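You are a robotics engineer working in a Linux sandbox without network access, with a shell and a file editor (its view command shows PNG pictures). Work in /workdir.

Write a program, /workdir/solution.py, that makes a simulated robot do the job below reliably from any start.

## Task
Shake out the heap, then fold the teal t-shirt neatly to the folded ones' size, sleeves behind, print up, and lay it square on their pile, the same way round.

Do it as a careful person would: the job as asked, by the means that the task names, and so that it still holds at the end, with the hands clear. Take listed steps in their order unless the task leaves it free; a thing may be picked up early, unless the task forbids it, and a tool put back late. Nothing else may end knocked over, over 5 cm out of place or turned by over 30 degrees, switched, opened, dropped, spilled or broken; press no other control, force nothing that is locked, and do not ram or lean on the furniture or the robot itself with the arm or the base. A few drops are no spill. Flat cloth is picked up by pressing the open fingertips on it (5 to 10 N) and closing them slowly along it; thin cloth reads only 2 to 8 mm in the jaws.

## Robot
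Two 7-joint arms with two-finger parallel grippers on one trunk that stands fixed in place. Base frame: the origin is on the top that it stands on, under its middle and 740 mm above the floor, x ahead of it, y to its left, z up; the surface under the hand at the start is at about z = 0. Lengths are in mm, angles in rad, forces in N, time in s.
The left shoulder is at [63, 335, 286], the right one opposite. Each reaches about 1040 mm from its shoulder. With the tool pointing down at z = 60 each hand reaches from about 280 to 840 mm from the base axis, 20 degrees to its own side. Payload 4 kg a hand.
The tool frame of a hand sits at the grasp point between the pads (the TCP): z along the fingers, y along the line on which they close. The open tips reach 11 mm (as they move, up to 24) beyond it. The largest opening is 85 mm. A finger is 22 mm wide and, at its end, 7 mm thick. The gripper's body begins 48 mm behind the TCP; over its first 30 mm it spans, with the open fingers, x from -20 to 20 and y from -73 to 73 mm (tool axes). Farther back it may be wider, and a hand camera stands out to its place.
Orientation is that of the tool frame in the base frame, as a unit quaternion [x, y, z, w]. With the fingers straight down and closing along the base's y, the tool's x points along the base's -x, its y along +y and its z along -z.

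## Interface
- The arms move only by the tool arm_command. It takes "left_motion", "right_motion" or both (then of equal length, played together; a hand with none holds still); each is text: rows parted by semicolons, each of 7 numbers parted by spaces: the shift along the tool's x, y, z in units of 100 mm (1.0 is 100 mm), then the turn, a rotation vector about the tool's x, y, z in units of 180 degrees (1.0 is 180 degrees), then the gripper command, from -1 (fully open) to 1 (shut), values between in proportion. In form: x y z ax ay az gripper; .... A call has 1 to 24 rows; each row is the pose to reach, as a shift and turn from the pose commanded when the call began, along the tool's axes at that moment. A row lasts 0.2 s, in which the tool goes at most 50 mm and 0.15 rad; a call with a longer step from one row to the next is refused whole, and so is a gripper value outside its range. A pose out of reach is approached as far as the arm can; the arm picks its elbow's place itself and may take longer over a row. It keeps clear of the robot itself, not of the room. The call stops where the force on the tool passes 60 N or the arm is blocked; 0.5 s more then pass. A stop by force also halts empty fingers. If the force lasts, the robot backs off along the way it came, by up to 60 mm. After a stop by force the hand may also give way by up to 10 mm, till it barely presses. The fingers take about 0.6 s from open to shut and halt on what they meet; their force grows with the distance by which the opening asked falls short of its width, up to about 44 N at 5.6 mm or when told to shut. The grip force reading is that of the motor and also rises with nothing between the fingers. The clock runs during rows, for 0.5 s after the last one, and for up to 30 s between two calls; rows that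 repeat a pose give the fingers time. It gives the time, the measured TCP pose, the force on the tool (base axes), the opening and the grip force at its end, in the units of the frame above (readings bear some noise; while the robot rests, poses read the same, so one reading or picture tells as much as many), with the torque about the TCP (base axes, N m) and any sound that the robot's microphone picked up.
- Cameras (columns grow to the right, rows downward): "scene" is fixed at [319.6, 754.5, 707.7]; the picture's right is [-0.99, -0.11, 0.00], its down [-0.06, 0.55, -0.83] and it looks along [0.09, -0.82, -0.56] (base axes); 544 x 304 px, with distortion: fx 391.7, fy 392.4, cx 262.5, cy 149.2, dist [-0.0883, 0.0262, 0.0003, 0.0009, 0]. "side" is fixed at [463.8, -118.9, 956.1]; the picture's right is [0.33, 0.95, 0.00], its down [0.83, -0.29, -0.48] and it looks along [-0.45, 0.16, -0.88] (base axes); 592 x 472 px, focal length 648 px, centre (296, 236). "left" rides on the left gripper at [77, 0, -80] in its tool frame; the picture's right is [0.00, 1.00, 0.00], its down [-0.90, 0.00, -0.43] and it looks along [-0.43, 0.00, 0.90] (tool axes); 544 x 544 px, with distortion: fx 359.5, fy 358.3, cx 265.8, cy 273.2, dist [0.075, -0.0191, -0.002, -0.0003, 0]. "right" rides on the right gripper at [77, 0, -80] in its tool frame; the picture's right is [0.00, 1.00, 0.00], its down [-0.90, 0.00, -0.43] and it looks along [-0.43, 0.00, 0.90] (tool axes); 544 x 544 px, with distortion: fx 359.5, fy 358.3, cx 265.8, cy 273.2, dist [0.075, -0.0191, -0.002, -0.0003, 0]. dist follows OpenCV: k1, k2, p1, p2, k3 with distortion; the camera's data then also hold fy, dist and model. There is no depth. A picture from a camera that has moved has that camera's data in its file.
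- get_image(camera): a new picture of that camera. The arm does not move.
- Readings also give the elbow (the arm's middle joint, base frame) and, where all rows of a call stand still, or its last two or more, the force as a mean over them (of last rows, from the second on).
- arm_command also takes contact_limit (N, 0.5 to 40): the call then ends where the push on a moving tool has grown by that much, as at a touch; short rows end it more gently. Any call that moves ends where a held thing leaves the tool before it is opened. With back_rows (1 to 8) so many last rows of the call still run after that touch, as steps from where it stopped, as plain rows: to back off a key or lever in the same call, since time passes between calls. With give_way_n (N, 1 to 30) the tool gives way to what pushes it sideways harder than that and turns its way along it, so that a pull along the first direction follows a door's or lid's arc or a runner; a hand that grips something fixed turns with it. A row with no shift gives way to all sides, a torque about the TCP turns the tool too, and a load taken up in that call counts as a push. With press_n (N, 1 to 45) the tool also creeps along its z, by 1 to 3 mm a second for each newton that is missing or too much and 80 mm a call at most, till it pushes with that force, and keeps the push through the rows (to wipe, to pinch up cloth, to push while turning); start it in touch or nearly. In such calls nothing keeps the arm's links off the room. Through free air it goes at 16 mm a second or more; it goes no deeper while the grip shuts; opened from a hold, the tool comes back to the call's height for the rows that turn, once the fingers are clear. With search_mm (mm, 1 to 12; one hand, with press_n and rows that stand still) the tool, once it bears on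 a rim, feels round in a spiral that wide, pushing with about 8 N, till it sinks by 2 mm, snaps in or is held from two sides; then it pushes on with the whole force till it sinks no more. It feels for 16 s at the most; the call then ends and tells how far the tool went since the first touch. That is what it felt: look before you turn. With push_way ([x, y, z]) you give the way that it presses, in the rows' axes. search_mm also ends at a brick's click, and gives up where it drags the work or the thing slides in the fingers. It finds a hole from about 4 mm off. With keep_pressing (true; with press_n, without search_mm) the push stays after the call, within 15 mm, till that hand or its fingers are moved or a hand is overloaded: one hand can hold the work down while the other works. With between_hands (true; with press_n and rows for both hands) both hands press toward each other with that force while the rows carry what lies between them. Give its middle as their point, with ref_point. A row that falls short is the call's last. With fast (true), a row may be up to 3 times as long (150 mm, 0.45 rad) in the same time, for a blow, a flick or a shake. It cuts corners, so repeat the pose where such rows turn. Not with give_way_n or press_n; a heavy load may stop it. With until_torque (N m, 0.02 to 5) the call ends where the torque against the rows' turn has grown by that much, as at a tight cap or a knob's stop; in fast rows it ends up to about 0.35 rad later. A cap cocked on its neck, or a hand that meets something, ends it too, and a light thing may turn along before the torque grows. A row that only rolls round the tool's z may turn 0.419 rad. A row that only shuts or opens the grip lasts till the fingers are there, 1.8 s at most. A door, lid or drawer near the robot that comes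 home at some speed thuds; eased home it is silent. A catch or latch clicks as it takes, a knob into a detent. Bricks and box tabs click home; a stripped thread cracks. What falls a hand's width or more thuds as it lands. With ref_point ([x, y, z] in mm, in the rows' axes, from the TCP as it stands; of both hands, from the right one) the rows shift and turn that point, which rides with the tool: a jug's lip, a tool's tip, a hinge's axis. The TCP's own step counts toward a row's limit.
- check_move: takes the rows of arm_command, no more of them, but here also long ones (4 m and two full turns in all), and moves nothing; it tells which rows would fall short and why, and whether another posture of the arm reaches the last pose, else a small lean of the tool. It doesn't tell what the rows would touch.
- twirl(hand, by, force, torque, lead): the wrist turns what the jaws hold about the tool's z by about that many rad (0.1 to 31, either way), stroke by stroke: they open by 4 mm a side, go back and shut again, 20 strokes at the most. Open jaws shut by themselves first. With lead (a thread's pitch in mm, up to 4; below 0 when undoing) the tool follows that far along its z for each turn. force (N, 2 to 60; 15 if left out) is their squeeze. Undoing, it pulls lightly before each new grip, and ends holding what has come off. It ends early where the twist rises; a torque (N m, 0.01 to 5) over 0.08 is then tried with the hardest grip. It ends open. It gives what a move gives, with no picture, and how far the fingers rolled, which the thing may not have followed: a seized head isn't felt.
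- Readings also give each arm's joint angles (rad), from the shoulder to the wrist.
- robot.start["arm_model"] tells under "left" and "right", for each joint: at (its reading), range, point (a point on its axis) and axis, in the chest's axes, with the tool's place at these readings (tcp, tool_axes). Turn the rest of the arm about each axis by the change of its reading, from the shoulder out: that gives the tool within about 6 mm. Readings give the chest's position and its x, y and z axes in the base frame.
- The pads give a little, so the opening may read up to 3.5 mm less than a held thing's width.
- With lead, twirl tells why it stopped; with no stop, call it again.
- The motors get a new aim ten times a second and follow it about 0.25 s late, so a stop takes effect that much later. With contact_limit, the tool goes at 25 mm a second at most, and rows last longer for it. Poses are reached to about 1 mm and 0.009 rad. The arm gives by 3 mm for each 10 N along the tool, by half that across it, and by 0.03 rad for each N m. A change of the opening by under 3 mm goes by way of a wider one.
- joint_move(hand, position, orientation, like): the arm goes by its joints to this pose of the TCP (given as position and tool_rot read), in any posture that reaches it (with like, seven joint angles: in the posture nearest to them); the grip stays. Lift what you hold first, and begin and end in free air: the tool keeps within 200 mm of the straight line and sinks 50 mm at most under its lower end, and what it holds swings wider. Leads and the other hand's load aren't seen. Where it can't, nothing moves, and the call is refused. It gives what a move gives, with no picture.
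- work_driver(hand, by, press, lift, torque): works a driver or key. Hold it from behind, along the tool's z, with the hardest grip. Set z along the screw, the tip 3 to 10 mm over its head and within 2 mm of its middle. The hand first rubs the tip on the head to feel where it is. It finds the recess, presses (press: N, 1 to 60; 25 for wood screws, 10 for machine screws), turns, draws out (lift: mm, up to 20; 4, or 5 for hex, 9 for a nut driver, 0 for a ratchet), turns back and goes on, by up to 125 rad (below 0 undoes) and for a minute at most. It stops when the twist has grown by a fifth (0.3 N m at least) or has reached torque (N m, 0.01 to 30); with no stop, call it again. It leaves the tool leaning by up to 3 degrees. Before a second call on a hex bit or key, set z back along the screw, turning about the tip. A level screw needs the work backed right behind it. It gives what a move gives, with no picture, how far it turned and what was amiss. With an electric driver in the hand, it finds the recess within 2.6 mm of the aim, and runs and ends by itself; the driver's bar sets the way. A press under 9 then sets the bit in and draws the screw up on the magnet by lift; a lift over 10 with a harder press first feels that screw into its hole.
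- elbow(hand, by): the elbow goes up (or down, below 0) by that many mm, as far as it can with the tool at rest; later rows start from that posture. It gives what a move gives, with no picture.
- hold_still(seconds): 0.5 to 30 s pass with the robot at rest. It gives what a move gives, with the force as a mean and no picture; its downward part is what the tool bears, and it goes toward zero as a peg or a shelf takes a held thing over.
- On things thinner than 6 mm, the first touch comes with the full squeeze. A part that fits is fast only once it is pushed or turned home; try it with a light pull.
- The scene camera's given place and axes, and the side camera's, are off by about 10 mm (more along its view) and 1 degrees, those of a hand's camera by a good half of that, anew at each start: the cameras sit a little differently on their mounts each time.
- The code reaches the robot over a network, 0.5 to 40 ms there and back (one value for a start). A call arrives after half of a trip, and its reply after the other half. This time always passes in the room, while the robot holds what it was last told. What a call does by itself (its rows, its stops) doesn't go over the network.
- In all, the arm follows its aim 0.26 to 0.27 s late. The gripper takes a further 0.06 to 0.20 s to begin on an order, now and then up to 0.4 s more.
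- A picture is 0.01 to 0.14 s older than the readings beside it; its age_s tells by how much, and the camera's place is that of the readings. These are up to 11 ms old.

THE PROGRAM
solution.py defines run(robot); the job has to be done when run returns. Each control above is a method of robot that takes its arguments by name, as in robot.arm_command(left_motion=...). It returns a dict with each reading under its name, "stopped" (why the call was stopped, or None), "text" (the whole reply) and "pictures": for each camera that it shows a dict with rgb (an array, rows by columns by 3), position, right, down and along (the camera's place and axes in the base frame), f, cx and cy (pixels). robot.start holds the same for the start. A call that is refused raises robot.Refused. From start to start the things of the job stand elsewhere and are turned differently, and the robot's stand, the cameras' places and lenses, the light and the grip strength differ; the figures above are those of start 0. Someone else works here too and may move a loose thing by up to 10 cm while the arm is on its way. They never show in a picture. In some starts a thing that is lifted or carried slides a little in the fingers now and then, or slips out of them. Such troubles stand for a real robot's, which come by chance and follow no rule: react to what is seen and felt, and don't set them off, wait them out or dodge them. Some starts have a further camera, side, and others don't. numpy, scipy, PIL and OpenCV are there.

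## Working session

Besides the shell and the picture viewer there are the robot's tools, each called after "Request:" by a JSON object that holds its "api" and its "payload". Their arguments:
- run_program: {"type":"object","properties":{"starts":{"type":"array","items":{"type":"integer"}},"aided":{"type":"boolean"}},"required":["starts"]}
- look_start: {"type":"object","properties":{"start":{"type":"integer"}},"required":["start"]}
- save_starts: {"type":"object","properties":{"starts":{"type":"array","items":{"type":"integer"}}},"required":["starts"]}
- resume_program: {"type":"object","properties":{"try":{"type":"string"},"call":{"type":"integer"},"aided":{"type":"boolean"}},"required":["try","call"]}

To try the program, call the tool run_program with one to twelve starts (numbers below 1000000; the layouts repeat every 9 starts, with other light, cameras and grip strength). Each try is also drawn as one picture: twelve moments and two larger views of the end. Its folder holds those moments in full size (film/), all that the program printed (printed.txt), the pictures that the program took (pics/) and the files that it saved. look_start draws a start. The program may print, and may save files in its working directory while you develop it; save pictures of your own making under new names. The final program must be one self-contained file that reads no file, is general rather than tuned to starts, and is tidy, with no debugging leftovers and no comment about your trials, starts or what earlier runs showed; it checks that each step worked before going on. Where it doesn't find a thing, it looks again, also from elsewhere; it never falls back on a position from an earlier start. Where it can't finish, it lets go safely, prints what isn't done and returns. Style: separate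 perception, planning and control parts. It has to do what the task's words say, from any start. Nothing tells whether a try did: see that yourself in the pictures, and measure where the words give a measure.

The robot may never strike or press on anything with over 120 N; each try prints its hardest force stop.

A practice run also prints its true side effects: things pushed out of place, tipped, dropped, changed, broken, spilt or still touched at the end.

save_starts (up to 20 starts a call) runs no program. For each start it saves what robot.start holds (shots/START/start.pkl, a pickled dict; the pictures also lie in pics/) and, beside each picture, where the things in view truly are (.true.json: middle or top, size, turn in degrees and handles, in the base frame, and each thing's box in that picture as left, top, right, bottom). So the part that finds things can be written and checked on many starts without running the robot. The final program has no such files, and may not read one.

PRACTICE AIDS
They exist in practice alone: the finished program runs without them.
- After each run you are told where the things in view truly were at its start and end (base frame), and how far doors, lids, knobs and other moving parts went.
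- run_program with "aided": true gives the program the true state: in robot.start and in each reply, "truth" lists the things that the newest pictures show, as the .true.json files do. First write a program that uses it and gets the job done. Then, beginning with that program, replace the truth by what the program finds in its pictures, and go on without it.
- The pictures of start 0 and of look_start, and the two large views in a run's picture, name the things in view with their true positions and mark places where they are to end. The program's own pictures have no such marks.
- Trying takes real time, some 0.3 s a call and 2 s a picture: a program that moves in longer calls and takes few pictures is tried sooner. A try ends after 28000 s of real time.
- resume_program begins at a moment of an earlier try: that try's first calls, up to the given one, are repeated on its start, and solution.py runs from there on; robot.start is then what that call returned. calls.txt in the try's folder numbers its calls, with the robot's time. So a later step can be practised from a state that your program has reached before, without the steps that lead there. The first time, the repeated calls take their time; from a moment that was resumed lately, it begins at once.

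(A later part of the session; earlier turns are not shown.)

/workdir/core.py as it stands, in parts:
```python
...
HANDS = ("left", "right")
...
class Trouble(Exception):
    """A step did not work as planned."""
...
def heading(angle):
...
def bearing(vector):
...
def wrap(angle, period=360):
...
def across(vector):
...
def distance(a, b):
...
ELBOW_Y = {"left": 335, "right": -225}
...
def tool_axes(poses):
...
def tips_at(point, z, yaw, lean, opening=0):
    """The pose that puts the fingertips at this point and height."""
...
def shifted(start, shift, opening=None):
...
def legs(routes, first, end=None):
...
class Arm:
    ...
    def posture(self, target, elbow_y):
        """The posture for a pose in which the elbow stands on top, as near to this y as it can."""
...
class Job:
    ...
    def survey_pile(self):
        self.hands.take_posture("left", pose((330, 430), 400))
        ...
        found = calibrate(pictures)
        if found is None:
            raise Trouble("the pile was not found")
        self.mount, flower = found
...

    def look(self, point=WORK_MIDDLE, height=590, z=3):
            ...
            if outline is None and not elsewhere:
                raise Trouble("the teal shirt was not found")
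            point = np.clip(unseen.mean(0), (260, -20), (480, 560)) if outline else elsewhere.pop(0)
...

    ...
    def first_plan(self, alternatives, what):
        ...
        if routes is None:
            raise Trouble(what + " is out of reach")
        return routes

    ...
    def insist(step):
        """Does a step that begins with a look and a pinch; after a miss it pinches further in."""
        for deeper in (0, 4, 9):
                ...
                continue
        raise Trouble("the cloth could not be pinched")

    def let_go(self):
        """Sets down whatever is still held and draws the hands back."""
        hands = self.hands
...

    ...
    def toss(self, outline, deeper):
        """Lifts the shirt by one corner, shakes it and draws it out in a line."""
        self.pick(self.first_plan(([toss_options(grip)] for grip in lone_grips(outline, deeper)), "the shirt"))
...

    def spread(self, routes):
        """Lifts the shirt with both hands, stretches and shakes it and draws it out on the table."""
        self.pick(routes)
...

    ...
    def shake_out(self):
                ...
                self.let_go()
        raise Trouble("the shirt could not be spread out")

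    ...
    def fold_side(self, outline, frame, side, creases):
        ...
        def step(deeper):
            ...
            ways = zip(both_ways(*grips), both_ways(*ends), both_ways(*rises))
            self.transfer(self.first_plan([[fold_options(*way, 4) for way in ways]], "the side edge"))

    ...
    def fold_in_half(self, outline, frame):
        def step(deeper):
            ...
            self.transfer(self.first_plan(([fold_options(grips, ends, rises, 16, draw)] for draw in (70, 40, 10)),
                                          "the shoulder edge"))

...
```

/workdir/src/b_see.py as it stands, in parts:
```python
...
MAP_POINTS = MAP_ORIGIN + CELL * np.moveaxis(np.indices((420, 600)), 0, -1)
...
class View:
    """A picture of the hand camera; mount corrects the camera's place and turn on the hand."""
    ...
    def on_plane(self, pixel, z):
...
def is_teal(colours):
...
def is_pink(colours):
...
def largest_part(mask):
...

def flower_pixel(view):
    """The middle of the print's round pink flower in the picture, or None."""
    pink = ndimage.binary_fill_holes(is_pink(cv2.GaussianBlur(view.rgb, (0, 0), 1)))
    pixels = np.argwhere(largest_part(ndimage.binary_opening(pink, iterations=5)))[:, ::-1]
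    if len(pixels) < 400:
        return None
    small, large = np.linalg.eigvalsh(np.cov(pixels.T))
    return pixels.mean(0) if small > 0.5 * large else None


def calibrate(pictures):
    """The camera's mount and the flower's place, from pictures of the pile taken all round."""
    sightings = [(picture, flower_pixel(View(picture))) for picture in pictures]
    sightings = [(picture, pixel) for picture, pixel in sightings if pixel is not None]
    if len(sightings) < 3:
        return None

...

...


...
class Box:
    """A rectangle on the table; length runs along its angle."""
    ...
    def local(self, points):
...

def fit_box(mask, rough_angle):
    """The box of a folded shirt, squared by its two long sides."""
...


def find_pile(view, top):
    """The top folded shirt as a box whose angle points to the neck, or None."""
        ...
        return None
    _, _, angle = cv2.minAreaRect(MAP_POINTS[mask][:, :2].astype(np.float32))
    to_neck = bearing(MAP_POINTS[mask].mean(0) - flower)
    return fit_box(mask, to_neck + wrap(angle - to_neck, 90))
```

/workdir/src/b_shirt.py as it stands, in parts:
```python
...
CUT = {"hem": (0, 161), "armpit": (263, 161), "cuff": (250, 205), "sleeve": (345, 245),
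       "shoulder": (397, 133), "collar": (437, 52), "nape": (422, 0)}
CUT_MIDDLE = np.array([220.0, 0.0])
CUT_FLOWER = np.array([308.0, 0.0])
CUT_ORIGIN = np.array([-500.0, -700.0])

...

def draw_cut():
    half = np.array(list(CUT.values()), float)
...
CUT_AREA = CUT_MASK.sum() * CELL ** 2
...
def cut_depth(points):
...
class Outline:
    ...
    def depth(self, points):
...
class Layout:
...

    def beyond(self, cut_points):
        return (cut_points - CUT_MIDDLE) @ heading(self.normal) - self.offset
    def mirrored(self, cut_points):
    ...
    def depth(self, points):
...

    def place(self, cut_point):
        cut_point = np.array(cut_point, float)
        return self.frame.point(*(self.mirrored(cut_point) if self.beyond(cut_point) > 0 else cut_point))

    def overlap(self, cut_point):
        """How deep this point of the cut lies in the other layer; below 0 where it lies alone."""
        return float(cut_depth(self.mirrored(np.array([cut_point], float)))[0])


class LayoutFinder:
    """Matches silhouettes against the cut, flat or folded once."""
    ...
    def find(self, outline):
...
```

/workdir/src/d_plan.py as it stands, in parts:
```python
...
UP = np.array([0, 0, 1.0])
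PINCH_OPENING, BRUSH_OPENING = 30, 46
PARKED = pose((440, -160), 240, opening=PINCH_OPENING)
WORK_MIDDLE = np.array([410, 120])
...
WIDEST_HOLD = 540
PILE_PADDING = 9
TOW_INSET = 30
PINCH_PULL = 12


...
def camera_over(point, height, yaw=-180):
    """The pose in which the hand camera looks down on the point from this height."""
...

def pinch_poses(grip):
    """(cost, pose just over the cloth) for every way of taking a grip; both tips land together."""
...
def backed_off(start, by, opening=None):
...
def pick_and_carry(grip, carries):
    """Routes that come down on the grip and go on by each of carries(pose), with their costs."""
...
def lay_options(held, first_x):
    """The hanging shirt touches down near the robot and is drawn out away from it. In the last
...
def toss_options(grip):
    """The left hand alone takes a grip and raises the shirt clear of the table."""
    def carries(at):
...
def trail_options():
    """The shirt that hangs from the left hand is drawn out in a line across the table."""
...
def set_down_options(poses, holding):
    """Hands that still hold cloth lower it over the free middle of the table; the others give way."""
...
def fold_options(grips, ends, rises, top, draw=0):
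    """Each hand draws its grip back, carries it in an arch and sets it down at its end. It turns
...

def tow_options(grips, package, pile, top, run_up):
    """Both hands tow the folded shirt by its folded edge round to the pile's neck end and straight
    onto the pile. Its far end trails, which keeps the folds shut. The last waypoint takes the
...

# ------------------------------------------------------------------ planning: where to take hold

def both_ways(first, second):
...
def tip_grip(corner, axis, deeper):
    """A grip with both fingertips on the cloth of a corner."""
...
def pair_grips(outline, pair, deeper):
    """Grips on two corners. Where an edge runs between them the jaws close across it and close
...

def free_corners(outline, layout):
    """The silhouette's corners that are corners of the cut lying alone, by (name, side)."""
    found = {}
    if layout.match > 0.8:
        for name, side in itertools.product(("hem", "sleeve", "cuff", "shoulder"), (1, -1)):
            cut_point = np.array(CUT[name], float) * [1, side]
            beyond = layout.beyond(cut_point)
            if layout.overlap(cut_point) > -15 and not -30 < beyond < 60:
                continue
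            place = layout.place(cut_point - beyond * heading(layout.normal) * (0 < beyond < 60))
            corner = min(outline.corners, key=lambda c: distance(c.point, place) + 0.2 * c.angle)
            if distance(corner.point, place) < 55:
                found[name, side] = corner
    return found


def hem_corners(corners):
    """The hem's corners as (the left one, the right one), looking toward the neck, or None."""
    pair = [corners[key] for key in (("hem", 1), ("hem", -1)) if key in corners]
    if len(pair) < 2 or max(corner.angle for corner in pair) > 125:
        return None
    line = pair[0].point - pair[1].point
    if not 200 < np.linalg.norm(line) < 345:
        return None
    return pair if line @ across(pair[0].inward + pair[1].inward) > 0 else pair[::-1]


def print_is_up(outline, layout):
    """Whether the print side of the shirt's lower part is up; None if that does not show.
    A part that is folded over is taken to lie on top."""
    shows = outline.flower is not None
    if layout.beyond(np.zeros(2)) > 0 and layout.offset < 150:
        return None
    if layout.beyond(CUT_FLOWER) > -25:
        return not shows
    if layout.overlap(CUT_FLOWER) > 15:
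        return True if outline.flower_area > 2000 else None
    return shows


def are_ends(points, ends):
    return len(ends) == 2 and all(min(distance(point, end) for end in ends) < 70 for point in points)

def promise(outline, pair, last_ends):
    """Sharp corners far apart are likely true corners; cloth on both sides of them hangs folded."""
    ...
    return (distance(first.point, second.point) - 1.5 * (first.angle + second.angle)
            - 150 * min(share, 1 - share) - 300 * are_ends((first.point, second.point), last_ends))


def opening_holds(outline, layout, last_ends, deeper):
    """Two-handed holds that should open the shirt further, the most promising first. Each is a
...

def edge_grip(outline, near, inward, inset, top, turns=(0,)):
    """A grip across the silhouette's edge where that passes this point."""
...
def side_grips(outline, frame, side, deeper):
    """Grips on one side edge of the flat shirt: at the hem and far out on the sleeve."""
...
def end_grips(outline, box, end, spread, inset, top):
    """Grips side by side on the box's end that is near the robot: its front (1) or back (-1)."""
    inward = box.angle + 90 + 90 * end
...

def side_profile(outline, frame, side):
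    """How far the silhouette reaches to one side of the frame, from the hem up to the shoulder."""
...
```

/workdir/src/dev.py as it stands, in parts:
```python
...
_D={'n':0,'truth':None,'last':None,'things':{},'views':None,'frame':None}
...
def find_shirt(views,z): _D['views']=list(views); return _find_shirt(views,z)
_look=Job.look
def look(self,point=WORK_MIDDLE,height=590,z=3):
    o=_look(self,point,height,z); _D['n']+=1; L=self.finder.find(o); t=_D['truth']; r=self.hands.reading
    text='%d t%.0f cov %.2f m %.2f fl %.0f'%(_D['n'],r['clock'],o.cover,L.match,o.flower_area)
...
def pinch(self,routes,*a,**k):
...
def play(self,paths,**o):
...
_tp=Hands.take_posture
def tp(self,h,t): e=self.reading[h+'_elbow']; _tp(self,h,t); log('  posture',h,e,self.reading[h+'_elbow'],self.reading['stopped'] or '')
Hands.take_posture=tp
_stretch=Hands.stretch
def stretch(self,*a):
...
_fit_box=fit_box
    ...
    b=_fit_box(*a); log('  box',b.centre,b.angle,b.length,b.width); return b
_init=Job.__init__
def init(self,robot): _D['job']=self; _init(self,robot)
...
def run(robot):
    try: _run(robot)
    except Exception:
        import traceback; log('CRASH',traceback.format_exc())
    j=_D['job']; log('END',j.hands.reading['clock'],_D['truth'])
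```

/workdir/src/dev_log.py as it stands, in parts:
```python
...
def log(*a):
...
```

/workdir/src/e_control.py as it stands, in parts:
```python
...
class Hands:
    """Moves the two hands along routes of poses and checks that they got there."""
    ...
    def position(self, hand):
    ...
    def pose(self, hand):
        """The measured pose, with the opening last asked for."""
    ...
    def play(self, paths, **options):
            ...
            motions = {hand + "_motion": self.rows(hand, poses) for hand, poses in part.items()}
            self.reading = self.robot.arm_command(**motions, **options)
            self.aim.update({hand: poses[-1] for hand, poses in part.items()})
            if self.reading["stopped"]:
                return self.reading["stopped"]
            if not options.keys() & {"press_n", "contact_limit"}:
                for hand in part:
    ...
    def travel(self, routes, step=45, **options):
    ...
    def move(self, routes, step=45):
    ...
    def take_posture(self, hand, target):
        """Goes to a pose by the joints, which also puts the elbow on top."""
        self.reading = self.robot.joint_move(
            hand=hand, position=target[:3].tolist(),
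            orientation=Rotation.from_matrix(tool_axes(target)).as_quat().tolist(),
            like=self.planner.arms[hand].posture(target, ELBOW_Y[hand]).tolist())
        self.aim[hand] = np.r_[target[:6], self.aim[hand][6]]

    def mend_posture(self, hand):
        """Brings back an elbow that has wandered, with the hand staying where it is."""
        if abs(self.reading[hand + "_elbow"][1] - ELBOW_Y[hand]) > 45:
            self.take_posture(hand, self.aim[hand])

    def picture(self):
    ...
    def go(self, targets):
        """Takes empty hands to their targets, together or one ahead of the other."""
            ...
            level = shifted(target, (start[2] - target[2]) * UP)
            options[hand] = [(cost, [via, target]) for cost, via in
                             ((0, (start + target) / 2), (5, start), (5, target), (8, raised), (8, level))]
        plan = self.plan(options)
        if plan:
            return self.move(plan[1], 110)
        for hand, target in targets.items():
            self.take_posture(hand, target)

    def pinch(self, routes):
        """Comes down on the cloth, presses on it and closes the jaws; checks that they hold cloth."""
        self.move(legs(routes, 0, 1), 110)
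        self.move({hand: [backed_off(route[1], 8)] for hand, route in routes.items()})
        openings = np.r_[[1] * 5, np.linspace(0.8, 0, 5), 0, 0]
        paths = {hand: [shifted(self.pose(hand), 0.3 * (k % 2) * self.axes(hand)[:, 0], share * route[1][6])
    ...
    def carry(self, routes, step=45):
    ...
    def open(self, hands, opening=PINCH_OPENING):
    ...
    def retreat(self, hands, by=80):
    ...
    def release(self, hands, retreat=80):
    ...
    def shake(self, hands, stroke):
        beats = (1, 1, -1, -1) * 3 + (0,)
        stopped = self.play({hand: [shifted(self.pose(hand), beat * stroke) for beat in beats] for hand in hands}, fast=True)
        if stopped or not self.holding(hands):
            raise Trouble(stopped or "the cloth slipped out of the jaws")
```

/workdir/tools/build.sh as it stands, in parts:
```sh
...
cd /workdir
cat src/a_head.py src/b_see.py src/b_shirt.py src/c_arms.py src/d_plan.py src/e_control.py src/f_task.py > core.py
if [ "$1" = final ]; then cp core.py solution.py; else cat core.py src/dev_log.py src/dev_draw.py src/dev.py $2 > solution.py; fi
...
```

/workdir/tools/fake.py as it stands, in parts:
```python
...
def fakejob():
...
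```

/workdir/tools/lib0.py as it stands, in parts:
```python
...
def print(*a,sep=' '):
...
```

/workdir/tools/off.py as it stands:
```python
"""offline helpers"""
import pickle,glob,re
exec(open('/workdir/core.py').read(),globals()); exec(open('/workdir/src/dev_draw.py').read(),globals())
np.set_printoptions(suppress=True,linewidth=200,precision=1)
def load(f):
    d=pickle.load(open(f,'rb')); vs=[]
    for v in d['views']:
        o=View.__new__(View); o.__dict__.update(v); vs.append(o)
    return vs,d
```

View /workdir/view/a.png

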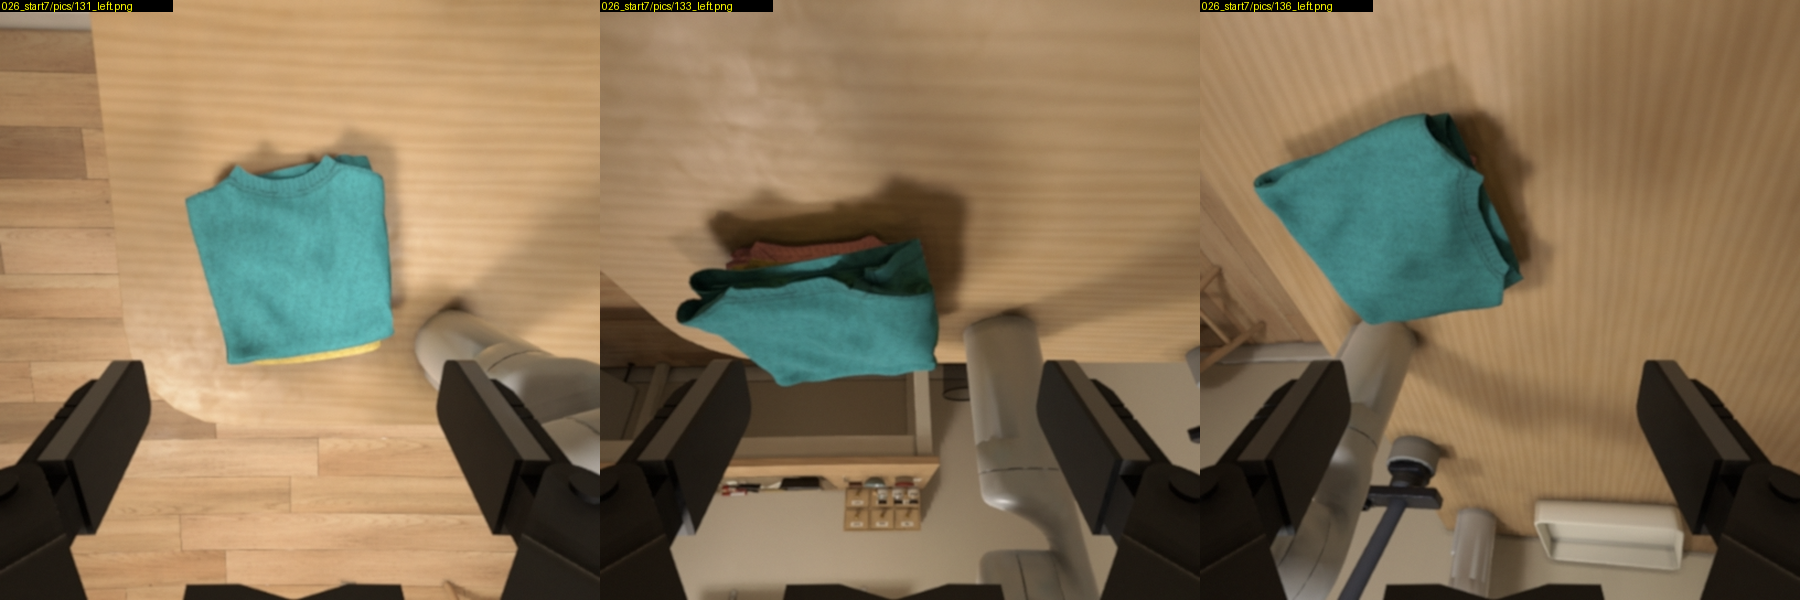

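```bash
cd /workdir && python3 - <<'E'
# ---------------- perception
p='src/b_see.py'; s=open(p).read()
a=s.index('def flower_pixel'); b=s.index('def calibrate')
s=s[:a]+'''def flower_pixel(view):
    """Where the picture shows the round pink flower of a shirt other than the teal one, or None."""
    smooth = cv2.GaussianBlur(view.rgb, (0, 0), 1)
    pink = ndimage.binary_opening(ndimage.binary_fill_holes(is_pink(smooth)), iterations=5)
    labels, _ = ndimage.label(pink)
    on_teal = np.unique(labels[ndimage.binary_dilation(ndimage.binary_opening(is_teal(smooth), iterations=4),
                                                       iterations=9)])
    pixels = np.argwhere(largest_part(pink & ~np.isin(labels, on_teal)))[:, ::-1]
    if len(pixels) < 400:
        return None
    small, large = np.linalg.eigvalsh(np.cov(pixels.T))
    return pixels.mean(0) if small > 0.5 * large else None


'''+s[b:]
s=s.replace('''    _, _, angle = cv2.minAreaRect(MAP_POINTS[mask][:, :2].astype(np.float32))
    to_neck = bearing(MAP_POINTS[mask].mean(0) - flower)
    return fit_box(mask, to_neck + wrap(angle - to_neck, 90))
''','''    return fit_box(mask, side_direction(mask, bearing(MAP_POINTS[mask].mean(0) - flower)))
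''')
s=s.replace('''def fit_box(mask''','''def side_direction(mask, near):
    """Of the four directions in which a rectangular mask's sides run, the nearest to this one."""
    _, _, angle = cv2.minAreaRect(MAP_POINTS[mask].astype(np.float32))
    return near + wrap(angle - near, 90)


def fit_box(mask''')
open(p,'w').write(s)

p='src/b_shirt.py'; s=open(p).read()
s=s.replace('''def draw_cut():''','''def cut_point(name, side):
    return np.array(CUT[name], float) * [1, side]


def draw_cut():''')
s=s.replace('''    def place(self, cut_point):
        cut_point = np.array(cut_point, float)
        return self.frame.point(*(self.mirrored(cut_point) if self.beyond(cut_point) > 0 else cut_point))

    def overlap(self, cut_point):
        """How deep this point of the cut lies in the other layer; below 0 where it lies alone."""
        return float(cut_depth(self.mirrored(np.array([cut_point], float)))[0])
''','''    def place(self, spot):
        return self.frame.point(*(self.mirrored(spot) if self.beyond(spot) > 0 else spot))

    def overlap(self, spot):
        """How deep this point of the cut lies in the other layer; below 0 where it lies alone."""
        return float(cut_depth(self.mirrored(spot[None]))[0])
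''').replace("cut_points","spots")
s=s.rstrip('\n')+'''


def free_corners(outline, layout):
    """The silhouette's corners that are corners of the cut lying alone, by (name, side)."""
    found = {}
    if layout.match > 0.8:
        for key in itertools.product(("hem", "sleeve", "cuff", "shoulder"), (1, -1)):
            spot = cut_point(*key)
            beyond = layout.beyond(spot)
            if layout.overlap(spot) > -15 and not -30 < beyond < 60:
                continue
            place = layout.place(spot - beyond * heading(layout.normal) * (0 < beyond < 60))
            corner = min(outline.corners, key=lambda c: distance(c.point, place) + 0.2 * c.angle)
            if distance(corner.point, place) < 55:
                found[key] = corner
    return found


def print_is_up(outline, layout):
    """Whether the print side is up where the shirt is not folded over; None if that does not show.
    The part that is folded over is taken to lie on top."""
    shows = outline.flower is not None
    if layout.offset < 50:
        return None
    if layout.beyond(CUT_FLOWER) > -25:
        return not shows
    if layout.overlap(CUT_FLOWER) > 15:
        return True if outline.flower_area > WHOLE_FLOWER else None
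    return shows


def side_profile(outline, frame, side):
    """How far the silhouette reaches to one side of the frame, from the hem up to the shoulder."""
    along, aside = frame.local(outline.points).T
    return np.array([np.max(side * aside[np.abs(along - level) < 12], initial=0) for level in range(25, 390, 24)])


def flat_frame(outline, layout):
    """If the shirt lies flat, print down and with its neck toward the robot: its frame, which
    starts in the middle of the hem. Otherwise None."""
    rough = layout.frame
    if layout.match < 0.88 or outline.flower is not None or abs(wrap(rough.angle - 180)) > 12:
        return None
    body = fit_box(outline.mask & (rough.local(MAP_POINTS)[..., 0] < 235), rough.angle)
    centre = rough.local(body.centre)
    frame = Box(rough.point(centre[0] - body.length / 2, centre[1]), rough.angle, 0, body.width)
    needed = [frame.point(along, side * aside) for side in (1, -1) for along, aside in (
        (20, 0), (25, 70), (35, 135), (100, 140), (200, 142), (350, 168), (378, 115), (408, 52), (400, 0))]
    stray = cut_depth(frame.local(outline.points)).min()
    return frame if outline.depth(np.array(needed)).min() > -2 and stray > -30 else None


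def neat_box(outline, angle, length, width):
    """The silhouette's box if the shirt fills it and it has about this size; otherwise None."""
    box = fit_box(outline.mask, angle)
    filled = outline.cover * CUT_AREA / (box.length * box.width)
    stray = np.abs(box.local(outline.points)[:, 1]).max() - box.width / 2
    fits = abs(box.length - length) < 0.11 * length and abs(box.width - width) < 0.14 * width
    return box if fits and filled > 0.86 and stray < 20 else None


def find_package(outline, pile):
    """If the shirt lies folded like those on the pile, print up: its box, pointing to the neck."""
    if outline.flower_area > WHOLE_FLOWER:
        for near in (pile.angle - 10, pile.angle - 70):
            box = neat_box(outline, side_direction(outline.mask, near), pile.length + 5, pile.width + 8)
            if box and distance(box.point(box.length / 2 - FLOWER_FROM_NECK), outline.flower) < 28:
                return box
    return None


'''
s=s.replace("CUT_ORIGIN = ","FLOWER_FROM_NECK = CUT[\"collar\"][0] - CUT_FLOWER[0]\nWHOLE_FLOWER = 2000\nCUT_ORIGIN = ",1)
open(p,'w').write(s)

# ---------------- planning
p='src/d_plan.py'; s=open(p).read()
s=s.replace("PILE_PADDING = 9\nTOW_INSET = 30\nPINCH_PULL = 12\n","PILE_PADDING = 9\nTOW_INSET = 14\nFOLD_ROLL = 15\n")
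a=s.index('def tow_options'); b=s.index('# ------------------------------------------------------------------ planning: where')
s=s[:a]+'''def tow_course(start, angle, pile, top, run_up, short):
    """(place, height, neck direction) for the folded edge on its way round to the pile's neck end
    and straight onto the pile, where it stops short of home by that much."""
    home = TOW_INSET + short - pile.length / 2
    along, aside = pile.local(start)
    if abs(aside) < 70:
        lane = np.linspace(along, home, 4)
        return [(start, top + 25, angle), (pile.point(lane[1], aside / 3), top + 35, pile.angle),
                (pile.point(lane[2]), top + 30, pile.angle), (pile.point(home), top + 16, pile.angle)]
    entry = pile.point(run_up, -50)
    turned = min(angle, -60)
    return [(start + 10 * heading(angle + 150), 55, angle - 5),
            (start + 0.3 * (entry - start), 85, 0.25 * angle + 0.75 * turned),
            (start + 0.7 * (entry - start), 90, turned),
            (entry, top + 70, pile.angle - 55),
            (pile.point(run_up - 30, 15), top + 80, pile.angle - 20),
            (pile.point(run_up - 110, 5), top + 70, pile.angle),
            (pile.point(home + 50), top + 40, pile.angle),
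            (pile.point(home), top + 16, pile.angle)]


def tow_options(grips, package, pile, top, run_up, short):
    """One hand or both tow the folded shirt by its folded edge. Its far end trails, which keeps
    the folds shut. The last two waypoints take the empty hands away."""
    middle = np.mean([grip.point for grip in grips.values()], axis=0)
    course = tow_course(middle, package.angle, pile, top, run_up, short)
    shares = np.linspace(0, 1, len(course))
    leans = {"left": ([(0, 0), (15, 0), (10, 15)], [size * heading(pile.angle + 90) for size in (0, 12, 24)]),
             "right": ([size * heading(way) for size in (42, 50, 58) for way in (-105, -85)],
                       [size * heading(way) for size in (25, 35) for way in (-70, -50, -30)])}

    def tow(hand):
        aside = (grips[hand].point - middle) @ heading(package.angle + 90)

        def carries(at):
            for far, last in itertools.product(*leans[hand]) if abs(wrap(at[3] - package.angle + 90)) < 60 else ():
                lean = np.array([np.interp(shares, (0, 0.35, 0.62, 0.9), ends)
                                 for ends in np.transpose([at[4:6], far, far, last])]).T
                way = [tips_at(place + aside * heading(angle + 90), z, at[3] + wrap(angle - package.angle), tilt)
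                       for (place, z, angle), tilt in zip(course, lean)]
                away = tips_at(pile.point(80, 1.5 * aside), top + 140, way[-1][3], far, PINCH_OPENING)
                yield 0.3 * np.linalg.norm([far, last], axis=1).sum(), [
                    *way, backed_off(way[-1], 55, PINCH_OPENING), away]
        return carries

    return {hand: pick_and_carry(grip, tow(hand)) for hand, grip in grips.items()}


'''+s[b:]
a=s.index('def free_corners'); b=s.index('def are_ends')
s=s[:a]+s[b:]
a=s.index('def opening_holds'); b=s.index('def edge_grip')
s=s[:a]+'''def print_down_way(ways, keys, print_up):
    """Of the two ways to share two named corners between the hands, those that may lay the print down."""
    if print_up is None:
        return ways
    first, second = (cut_point(*key) for key in keys)
    same_side_up = (CUT_MIDDLE - second) @ across(first - second) > 0
    return [ways[int(same_side_up == print_up)]]


def opening_holds(outline, layout, last_ends, deeper):
    """Two-handed holds that should open the shirt further, the most promising first. Each is a
    list of ways to share its grips between the hands. The hem comes first, taken so that the
    print will go down; a hold on one side brings the hem round to where that can be done."""
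    corners, print_up = free_corners(outline, layout), print_is_up(outline, layout)

    def holds(named, face):
        for keys in named:
            pair = [corners[key] for key in keys if key in corners]
            if len(pair) == 2 and distance(pair[0].point, pair[1].point) > 190 and not are_ends(pair, last_ends):
                yield print_down_way(both_ways(*pair_grips(outline, pair, deeper)), keys, face)

    hem, tops = (("hem", 1), ("hem", -1)), ("sleeve", "shoulder", "cuff")
    sides = [(("hem", side), (top, side)) for top in tops for side in (1, -1)]
    if all(key in corners and corners[key].angle < 125 for key in hem):
        yield from holds([hem], print_up)
    yield from holds(sides[:2], print_up)
    yield from holds(sides + [((top, 1), (other, -1)) for top in tops for other in tops], None)
    pairs = sorted(itertools.combinations(outline.corners, 2), key=lambda pair: -promise(outline, pair, last_ends))
    for pair in pairs[:6]:
        if distance(pair[0].point, pair[1].point) > 190:
            yield both_ways(*pair_grips(outline, pair, deeper))


def lone_grips(outline, deeper):
    """Single grips, the sharpest and most outlying corner first."""
    ranked = sorted(outline.corners, key=lambda corner: corner.angle - 0.5 * distance(corner.point, outline.centre))
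    return [tip_grip(corner, bearing(corner.inward), 3 * deeper) for corner in ranked]


'''+s[b:]
s=s.replace('''def are_ends(points, ends):
    return len(ends) == 2 and all(min(distance(point, end) for end in ends) < 70 for point in points)''','''def are_ends(pair, ends):
    return len(ends) == 2 and all(min(distance(corner.point, end) for end in ends) < 70 for corner in pair)''')
s=s.replace("are_ends((first.point, second.point), last_ends)","are_ends(pair, last_ends)")
a=s.index('def side_profile'); s=s[:a]
s=s.replace('''    """Grips side by side on the box's end that is near the robot: its front (1) or back (-1)."""''','''    """Grips side by side on the box's front (1) or back (-1) end, whichever faces the robot."""''')
s+='''def side_fold_choices(outline, frame, side, creases, deeper):
    """Ways to fold one side in. creases: how far from the frame's middle the fold is to run, at
    the hem and at the sleeve."""
    grips = side_grips(outline, frame, side, deeper)
    spots = [frame.local(grip.point) for grip in grips]
    ends = [frame.point(along, side * (2 * crease + FOLD_ROLL) - aside)
            for (along, aside), crease in zip(spots, creases)]
    rises = [0.37 * distance(grip.point, end) for grip, end in zip(grips, ends)]
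    return [[fold_options(*way, 4) for way in zip(both_ways(*grips), both_ways(*ends), both_ways(*rises))]]


def half_fold_choices(outline, strip, length, deeper):
    """Ways to fold the strip's neck end over its hem, so that it gets this length."""
    grips = end_grips(outline, strip, 1, strip.width - 40, 19 + deeper, 6)
    spots = {hand: strip.local(grip.point) for hand, grip in grips.items()}
    ends = {hand: strip.point(strip.length - along - 2 * length - FOLD_ROLL, aside)
            for hand, (along, aside) in spots.items()}
    return ([fold_options(grips, ends, dict.fromkeys(HANDS, 110), 16, draw)] for draw in (70, 40, 10))


def tow_choices(outline, package, pile, top, deeper):
    """Ways to tow the folded shirt home: with both hands as far as they reach, or with the left."""
    under = top if distance(package.point(-package.length / 2), pile.centre) < pile.length / 2 + 20 else 0
    grips = end_grips(outline, package, -1, package.width - 60, 17 + deeper, under + 14)
    for run_up, short in ((210, 0), (170, 0), (210, 12), (170, 45), (170, 80)) if not under else ():
        yield [tow_options(grips, package, pile, top, run_up, short)]
    grip = edge_grip(outline, package.point(-package.length / 2), package.angle, 17 + deeper, under + 14)
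    yield [tow_options({"left": grip}, package, pile, top, 260, 0)]


'''
open(p,'w').write(s)

# ---------------- control
p='src/e_control.py'; s=open(p).read()
s=s.replace('''            self.reading = self.robot.arm_command(**motions, **options)
''','''            try:
                self.reading = self.robot.arm_command(**motions, **options)
            except self.robot.Refused as refusal:
                return str(refusal)
''')
s=s.replace('''        self.reading = self.robot.joint_move(
            hand=hand, position=target[:3].tolist(),
            orientation=Rotation.from_matrix(tool_axes(target)).as_quat().tolist(),
            like=self.planner.arms[hand].posture(target, ELBOW_Y[hand]).tolist())
        self.aim[hand] = np.r_[target[:6], self.aim[hand][6]]
''','''        try:
            self.reading = self.robot.joint_move(
                hand=hand, position=target[:3].tolist(),
                orientation=Rotation.from_matrix(tool_axes(target)).as_quat().tolist(),
                like=self.planner.arms[hand].posture(target, ELBOW_Y[hand]).tolist())
        except self.robot.Refused:
            return False
        self.aim[hand] = np.r_[target[:6], self.aim[hand][6]]
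        return not self.reading["stopped"]
''').replace('''which also puts the elbow on top."""''','''which also puts the elbow on top; tells whether it could."""''')
s=s.replace('''            options[hand] = [(cost, [via, target]) for cost, via in
                             ((0, (start + target) / 2), (5, start), (5, target), (8, raised), (8, level))]
        plan = self.plan(options)
        if plan:
            return self.move(plan[1], 110)
        for hand, target in targets.items():
            self.take_posture(hand, target)
''','''            outward = shifted(start, (max(330 - start[0], 0), 0, 40))
            options[hand] = [(cost, [via, target]) for cost, via in (
                (0, (start + target) / 2), (5, start), (5, target), (8, raised), (8, level), (8, outward))]
        plan = self.plan(options)
        if plan is None or self.travel(plan[1], 110):
            held_up = [hand for hand in targets if not self.take_posture(hand, targets[hand])]
            if not all(self.take_posture(hand, targets[hand]) for hand in held_up):
                raise Trouble("the arms found no way")
''')
s=s.replace('''        self.move(legs(routes, 0, 1), 110)
        self.move({hand: [backed_off(route[1], 8)] for hand, route in routes.items()})
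''','''        self.move({hand: [route[0], route[0], backed_off(route[1], 45)] for hand, route in routes.items()}, 110)
        self.travel(legs(routes, 1, 2), contact_limit=4)
''')
s=s.replace('''        stopped = self.play({hand: [shifted(self.pose(hand), beat * stroke) for beat in beats] for hand in hands}, fast=True)
''','''        paths = {hand: [shifted(self.pose(hand), beat * stroke) for beat in beats] for hand in hands}
        stopped = self.play(paths, fast=True)
''')
open(p,'w').write(s)
E
cat > src/f_task.py <<'E'
# ------------------------------------------------------------------ the job

ROUNDS = 30
SPREADS_PER_TOSS = 7
LOOKOUTS = ((230, 420), (330, 580), (480, 450), (410, 120), (330, -20))


class Job:
    def __init__(self, robot):
        self.hands = Hands(robot)
        self.finder = LayoutFinder()
        self.mount = np.zeros(6)
        self.pile = self.pile_top = None
        self.last_ends = []
        self.spreads = 0

    # ---- looking

    def picture_from(self, target):
        self.hands.go({"right": PARKED, "left": target})
        self.hands.mend_posture("right")
        return self.hands.picture()

    def view(self, point, height):
        return View(self.picture_from(camera_over(point, height)), self.mount)

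    def calibrate_camera(self):
        """Finds the flower on the pile and measures the camera's mount and the pile's height by it."""
        self.hands.take_posture("left", pose((330, 430), 400))
        self.hands.take_posture("right", PARKED)
        for point in LOOKOUTS:
            first = self.picture_from(camera_over(point, 560))
            pixel = flower_pixel(View(first))
            if pixel is None:
                continue
            flower = View(first).on_plane(pixel, 40)
            found = calibrate([first, *map(self.picture_from, round_trip(flower))])
            if found:
                self.mount, self.pile_top = found[0], found[1][2]
                return self.locate_pile(flower)
        raise Trouble("the pile was not found")

    def locate_pile(self, near):
        for point in (near + (70, 0), *LOOKOUTS):
            self.pile = find_pile(self.view(point, 500), self.pile_top)
            if self.pile:
                return
        raise Trouble("the pile was not found")

    def look(self, z=3, point=WORK_MIDDLE, height=590):
        """The shirt's outline at height z; looks from further places until all of it has been seen."""
        views = [self.view(point, height)]
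        if point is WORK_MIDDLE:
            self.hands.mend_posture("left")
        for elsewhere in LOOKOUTS:
            outline, unseen = find_shirt(views, z)
            if outline and len(unseen) < 4:
                return outline
            views.append(self.view(np.clip(unseen.mean(0), (260, -20), (480, 560)) if outline else elsewhere, 560))
        outline, _ = find_shirt(views, z)
        if outline is None:
            raise Trouble("the teal shirt was not found")
        return outline

    # ---- handling

    def best_plan(self, choices):
        plans = [plan for plan in map(self.hands.plan, choices) if plan]
        return min(plans, key=lambda plan: plan[0])[1] if plans else None

    def first_plan(self, alternatives, what):
        routes = next(filter(None, map(self.best_plan, alternatives)), None)
        if routes is None:
            raise Trouble(what + " is out of reach")
        return routes

    def pick(self, routes, step=45):
        self.hands.pinch(routes)
        self.hands.carry(legs(routes, 2), step)

    def transfer(self, routes, step=45):
        """Pinches, carries as far as the routes keep the jaws shut, lets go and leaves."""
        end = 2 + np.count_nonzero(routes["left"][2:, 6] == 0)
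        self.pick(legs(routes, 0, end), step)
        self.hands.open(routes)
        self.hands.travel(legs(routes, end))

    @staticmethod
    def insist(step):
        """Does a step that begins with a look and a pinch; after a miss it pinches further in."""
        for deeper in (0, 4, 9):
            try:
                return step(deeper)
            except Missed:
                continue
        raise Trouble("the cloth could not be pinched")

    def let_go(self):
        """Sets down whatever is still held and draws the hands back."""
        hands = self.hands
        holding = [hand for hand in HANDS if hands.holding([hand])]
        if any(hands.position(hand)[2] > 180 for hand in holding):
            routes = self.best_plan([set_down_options({hand: hands.pose(hand) for hand in HANDS}, holding)])
            if routes:
                hands.travel(routes)
        hands.open(HANDS)
        for hand in HANDS:
            if hands.position(hand)[2] < 150:
                hands.travel({hand: [backed_off(hands.pose(hand), 70)]})
        self.last_ends = []

    # ---- shaking out

    def toss(self, outline, deeper):
        """Lifts the shirt by one corner, shakes it and draws it out in a line."""
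        self.pick(self.first_plan(([toss_options(grip)] for grip in lone_grips(outline, deeper)), "the shirt"))
        self.hands.shake(["left"], 45 * UP)
        self.hands.carry(self.first_plan([[trail_options()]], "the table"))
        self.hands.release(["left"])
        self.last_ends, self.spreads = [], 0

    def spread(self, routes):
        """Lifts the shirt with both hands, stretches and shakes it and draws it out on the table."""
        self.pick(routes)
        self.hands.stretch(WIDEST_HOLD)
        self.hands.shake(HANDS, 25 * UP)
        held = {hand: self.hands.pose(hand) for hand in HANDS}
        lay = self.first_plan(([lay_options(held, first_x)] for first_x in range(160, 400, 30)), "the table")
        self.hands.carry(legs(lay, 0, 1), 35)
        self.hands.carry(legs(lay, 1, -3), 40)
        self.last_ends = [self.hands.position(hand)[:2] for hand in HANDS]
        self.hands.open(HANDS, BRUSH_OPENING)
        self.hands.move(legs(lay, -3), 12)
        self.hands.retreat(HANDS)

    def shake_out(self, deeper):
        """Gives the shirt's outline and frame if it lies ready for folding; otherwise works on it once."""
        outline = self.look()
        layout = self.finder.find(outline)
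        frame = flat_frame(outline, layout)
        if frame:
            self.spreads = 0
            return outline, frame
        self.spreads += not deeper
        promising = outline.span > 320 and self.spreads <= SPREADS_PER_TOSS
        holds = opening_holds(outline, layout, self.last_ends, deeper) if promising else ()
        routes = next(filter(None, (self.best_plan(map(lift_options, ways)) for ways in holds)), None)
        return self.spread(routes) if routes else self.toss(outline, deeper)

    # ---- folding

    def fold_side(self, outline, frame, side, creases):
        def step(deeper):
            choices = side_fold_choices(self.look() if deeper else outline, frame, side, creases, deeper)
            self.transfer(self.first_plan(choices, "the side edge"))

        self.insist(step)
        folded = self.look(8)
        if np.abs(side_profile(folded, frame, side) - np.mean(creases)).max() > 28:
            raise Trouble("a side did not stay folded in")
        return folded

    def fold_sides(self, outline, frame):
        width = self.pile.width - 6
        outline = self.fold_side(outline, frame, -1, [width / 2 + 2] * 2)
        return self.fold_side(outline, frame, 1, width - side_profile(outline, frame, -1)[[1, -3]])

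    def fold_in_half(self, outline, frame):
        def step(deeper):
            seen = self.look(8) if deeper else outline
            strip = neat_box(seen, frame.angle, CUT["collar"][0], self.pile.width - 4)
            if strip is None:
                raise Trouble("the sides are not folded in straight")
            choices = half_fold_choices(seen, strip, self.pile.length, deeper)
            self.transfer(self.first_plan(choices, "the shoulder edge"))

        self.insist(step)

    def stack(self):
        """Tows the folded shirt onto the pile, until it is seen to lie there square and neat."""
        self.locate_pile(self.pile.centre)
        pile, top = self.pile, self.pile_top + PILE_PADDING
        outline = self.look(15)
        for deeper in (0, 4, 9, 9, 9):
            package = find_package(outline, pile)
            if package is None:
                raise Trouble("the shirt is not folded neatly")
            short, aside = pile.local(package.centre)
            if np.hypot(short, aside) < 18 and abs(wrap(package.angle - pile.angle)) < 7:
                return
            if short < 10 and abs(aside) < 100:
                break
            try:
                self.transfer(self.first_plan(tow_choices(outline, package, pile, top, deeper), "the pile"), 25)
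            except Trouble:
                self.let_go()
            arrived = distance(self.hands.position("left")[:2], pile.centre) < 220
            outline = self.look(top + 18, pile.point(60), 500) if arrived else self.look(15)
        raise Trouble("the shirt does not lie square on the pile")

    def do(self):
        """Whenever a step goes wrong, the shirt is shaken out and folded anew."""
        self.calibrate_camera()
        reason = "the shirt could not be spread out"
        for _ in range(ROUNDS):
            try:
                flat = self.insist(self.shake_out)
                if flat:
                    outline, frame = flat
                    self.fold_in_half(self.fold_sides(outline, frame), frame)
                    return self.stack()
            except Trouble as trouble:
                reason = trouble
                self.let_go()
        raise Trouble(reason)


def run(robot):
    job = Job(robot)
    try:
        job.do()
    except Trouble as trouble:
        job.let_go()
        print("Not done: the teal t-shirt does not lie folded on the pile;", trouble)
E
python3 - <<'E'
p='/workdir/src/f_task.py'; s=open(p).read()
s=s.replace('''            self.pile = find_pile(self.view(point, 500), self.pile_top)
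            if self.pile:
                return
''','''            pile = find_pile(self.view(point, 500), self.pile_top)
            if pile:
                self.pile = pile
                return
''')
open(p,'w').write(s)
p='/workdir/src/d_plan.py'; s=open(p).read()
s=s.replace('''def pinch_poses(grip):''','''def round_trip(point):
    """Poses from which the hand camera sees the point from three sides."""
    return [pose(point + (140, -45), 430, -260, opening=85), pose(point + (140, 35), 430, -100, opening=85),
            pose(point + (50, 35), 270, -180, (-12, 0), 85)]


def pinch_poses(grip):''')
open(p,'w').write(s)
p='/workdir/src/dev.py'; s=open(p).read()
s=s.replace('''def look(self,point=WORK_MIDDLE,height=590,z=3):
    o=_look(self,point,height,z);''','''def look(self,z=3,point=WORK_MIDDLE,height=590):
    o=_look(self,z,point,height);''')
s=s.replace('''def tp(self,h,t): e=self.reading[h+'_elbow']; _tp(self,h,t); log('  posture',h,e,self.reading[h+'_elbow'],self.reading['stopped'] or '')''','''def tp(self,h,t):
    e=self.reading[h+'_elbow']; ok=_tp(self,h,t); log('  posture',h,e,self.reading[h+'_elbow'],self.reading['stopped'] or '','' if ok else 'REFUSED'); return ok''')
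s=s.replace("_init=Job.__init__",'''_neat=neat_box
def neat_box(o,*a):
    b=_neat(o,*a); x=_fit_box(o.mask,a[0])
    log('  neat',bool(b),'fill %.2f stray %.0f'%(o.cover*CUT_AREA/x.length/x.width,np.abs(x.local(o.points)[:,1]).max()-x.width/2),'flower',x.local(o.flower)+[FLOWER_FROM_NECK-x.length/2,0] if o.flower is not None else None,'off',_D['job'].pile.local(x.centre),wrap(x.angle-_D['job'].pile.angle)); return b
_shake_out=Job.shake_out
class _Cap(Exception): pass
CAP=520
def shake_out(self,d):
    if self.hands.reading['clock']>CAP: raise _Cap()
    return _shake_out(self,d)
Job.shake_out=shake_out
_locate=Job.locate_pile
def locate(self,n): _locate(self,n); log('PILE',self.pile.centre,self.pile.angle,self.pile.length,self.pile.width,self.pile_top,self.mount*[1,1,1,57,57,57])
Job.locate_pile=locate
_init=Job.__init__''')
s=s.replace("    except Exception:\n","    except _Cap: log('CAPPED')\n    except Exception:\n")
open(p,'w').write(s)
E
tools/build.sh dev; cat > /tmp/t4.py <<'E'
exec(open('/workdir/tools/off.py').read()); exec(open('/workdir/tools/fake.py').read())
vs,d=load('/workdir/runs/025_start7/s02.pkl'); o,_=find_shirt(vs,15); 
j=fakejob(); j.pile=Box(**d['pile']); j.pile_top=33
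pk=neat_box(o,side_direction(o.mask,0),223,186); print(pk)
def show(r):
    for h,v in r.items(): print('  ',h,v[[1,-6,-3,-1],:6].round().astype(int).tolist())
piles=[]
for f in sorted(glob.glob('/workdir/runs/011_start?/s01.pkl')): piles.append(Box(**pickle.load(open(f,'rb'))['pile']))
for pile in piles:
    t=time.process_time()
    for k,ch in enumerate(tow_choices(o,pk,pile,42,0)):
        r=j.best_plan(ch)
        if r: print(pile.centre.round(),round(pile.angle),'choice',k,round(time.process_time()-t,1)); show(r); break
    else: print('none',pile)
    print('   one-handed',bool(j.best_plan(list(tow_choices(o,pk,pile,42,0))[-1])))
    for p in (*round_trip(pile.point(-20)),camera_over(pile.point(-20)+(70,0),500),camera_over(pile.point(60),500)):
        if not j.hands.plan({'left':[(0,[camera_over(LOOKOUTS[0],560),p])]}): print('   unreachable',p)
vs,d=load('/workdir/runs/026_start7/s01.pkl'); o,_=find_shirt(vs,60); pk=fit_box(o.mask,8)
pile=Box(j.pile.point(-40),8,218,178); r=j.first_plan(tow_choices(o,pk,pile,42,0),'x'); print(r['left'].round())
print([bool(j.hands.plan({'left':[(0,[camera_over(p,560)])]})) for p in LOOKOUTS])
E
python3 /tmp/t4.py
```

```text
Box(centre=array([505.7, 113.2]), angle=np.float64(-5.580840927497665), length=np.float64(221.754098295532), width=np.float64(194.66828991723986))
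[171. 536.] 21 choice 0 2.2
   left [[426, 193, 48, -96, 1, 10], [333, 681, 146, -89, 0, 0], [58, 566, 82, -69, 0, 0], [210, 659, 206, -69, 0, 0]]
   right [[408, 55, 48, -96, 0, 0], [330, 531, 140, -89, -11, -41], [114, 435, 80, -69, 22, -12], [277, 454, 200, -69, -11, -41]]
   one-handed True
[200. 532.] 11 choice 0 0.7
   left [[426, 196, 47, -96, 2, 18], [386, 646, 146, -99, 0, 0], [95, 580, 82, -79, 0, 0], [260, 646, 206, -79, 0, 0]]
   right [[408, 55, 48, -96, 0, 0], [359, 498, 140, -99, -11, -41], [131, 441, 78, -79, 30, -17], [293, 432, 200, -79, -11, -41]]
   one-handed True
[184. 535.] 28 choice 0 0.6
   left [[426, 196, 47, -96, 2, 18], [326, 700, 146, -82, 0, 0], [68, 555, 81, -62, -6, 11], [207, 662, 206, -62, 0, 0]]
   right [[408, 55, 48, -96, 0, 0], [341, 551, 140, -82, -11, -41], [142, 427, 80, -62, 22, -12], [298, 468, 200, -62, -11, -41]]
   one-handed True
[127. 532.] 21 choice 2 27.4
   left [[426, 189, 48, -96, 0, 0], [288, 679, 146, -89, 0, 0], [26, 565, 82, -69, 0, 0], [165, 655, 206, -69, 0, 0]]
   right [[407, 51, 48, -96, -1, -10], [287, 529, 140, -89, -11, -41], [84, 435, 80, -69, 22, -12], [234, 452, 200, -69, -11, -41]]
   one-handed True
[141. 524.] 16 choice 2 27.8
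   left [[426, 189, 48, -96, 0, 0], [315, 655, 146, -94, 0, 0], [43, 566, 82, -74, 0, 0], [190, 643, 206, -74, 0, 0]]
   right [[407, 51, 48, -96, -1, -10], [301, 505, 140, -94, -11, -41], [88, 432, 80, -74, 22, -12], [241, 433, 200, -74, -11, -41]]
   one-handed True
[117. 516.] 15 choice 3 31.2
   left [[426, 193, 48, -96, 1, 10], [255, 633, 146, -95, 0, 0], [53, 569, 82, -75, 0, 0], [169, 634, 206, -75, 0, 0]]
   right [[408, 55, 48, -96, 0, 0], [239, 484, 140, -95, -11, -41], [96, 434, 80, -75, 22, -12], [216, 423, 200, -75, -11, -41]]
   one-handed True
[154. 532.] 16 choice 0 6.9
   left [[426, 189, 48, -96, 0, 0], [328, 663, 146, -94, 0, 0], [45, 570, 82, -74, 0, 0], [203, 651, 206, -74, 0, 0]]
   right [[407, 51, 48, -96, -1, -10], [320, 512, 140, -94, 4, -42], [90, 436, 80, -74, 22, -12], [260, 440, 200, -74, 4, -42]]
   one-handed True
[159. 524.] 8 choice 0 6.0
   left [[426, 189, 48, -96, 0, 0], [349, 631, 146, -102, 0, 0], [55, 577, 82, -82, 0, 0], [224, 636, 206, -82, 0, 0]]
   right [[407, 51, 48, -96, -1, -10], [317, 484, 140, -102, -11, -41], [84, 439, 80, -82, 22, -12], [249, 420, 200, -82, -11, -41]]
   one-handed True
[149. 542.] 10 choice 0 2.1
   left [[426, 193, 48, -96, 1, 10], [335, 655, 146, -100, 0, 0], [44, 591, 82, -80, 0, 0], [210, 655, 206, -80, 0, 0]]
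   right [[408, 55, 48, -96, 0, 0], [308, 507, 140, -100, -11, -41], [77, 453, 80, -80, 22, -12], [242, 441, 200, -80, -11, -41]]
   one-handed True
[172. 535.] 20 choice 0 2.4
   left [[426, 193, 48, -96, 1, 10], [335, 679, 146, -90, 0, 0], [60, 565, 82, -70, 0, 0], [211, 657, 206, -70, 0, 0]]
   right [[408, 55, 48, -96, 0, 0], [331, 528, 140, -90, -11, -41], [116, 434, 80, -70, 22, -12], [277, 452, 200, -70, -11, -41]]
   one-handed True
[[ 82. 533. 168. -80.  -2.  10.  30.]
 [ 84. 519.  90. -80.  -2.  10.  30.]
 [ 84. 519.  91. -80.  -2.  10.   0.]
 [ 69. 517. 100. -82.   9.  15.   0.]
 [ 49. 514.  95. -82.   8.  14.   0.]
 [ 25. 510.  81. -82.  -2.  12.   0.]
 [ 23. 521. 135. -82.  -2.  12.  30.]
 [203. 536. 205. -82.  10.  15.  30.]]
[True, True, True, True, True]
```

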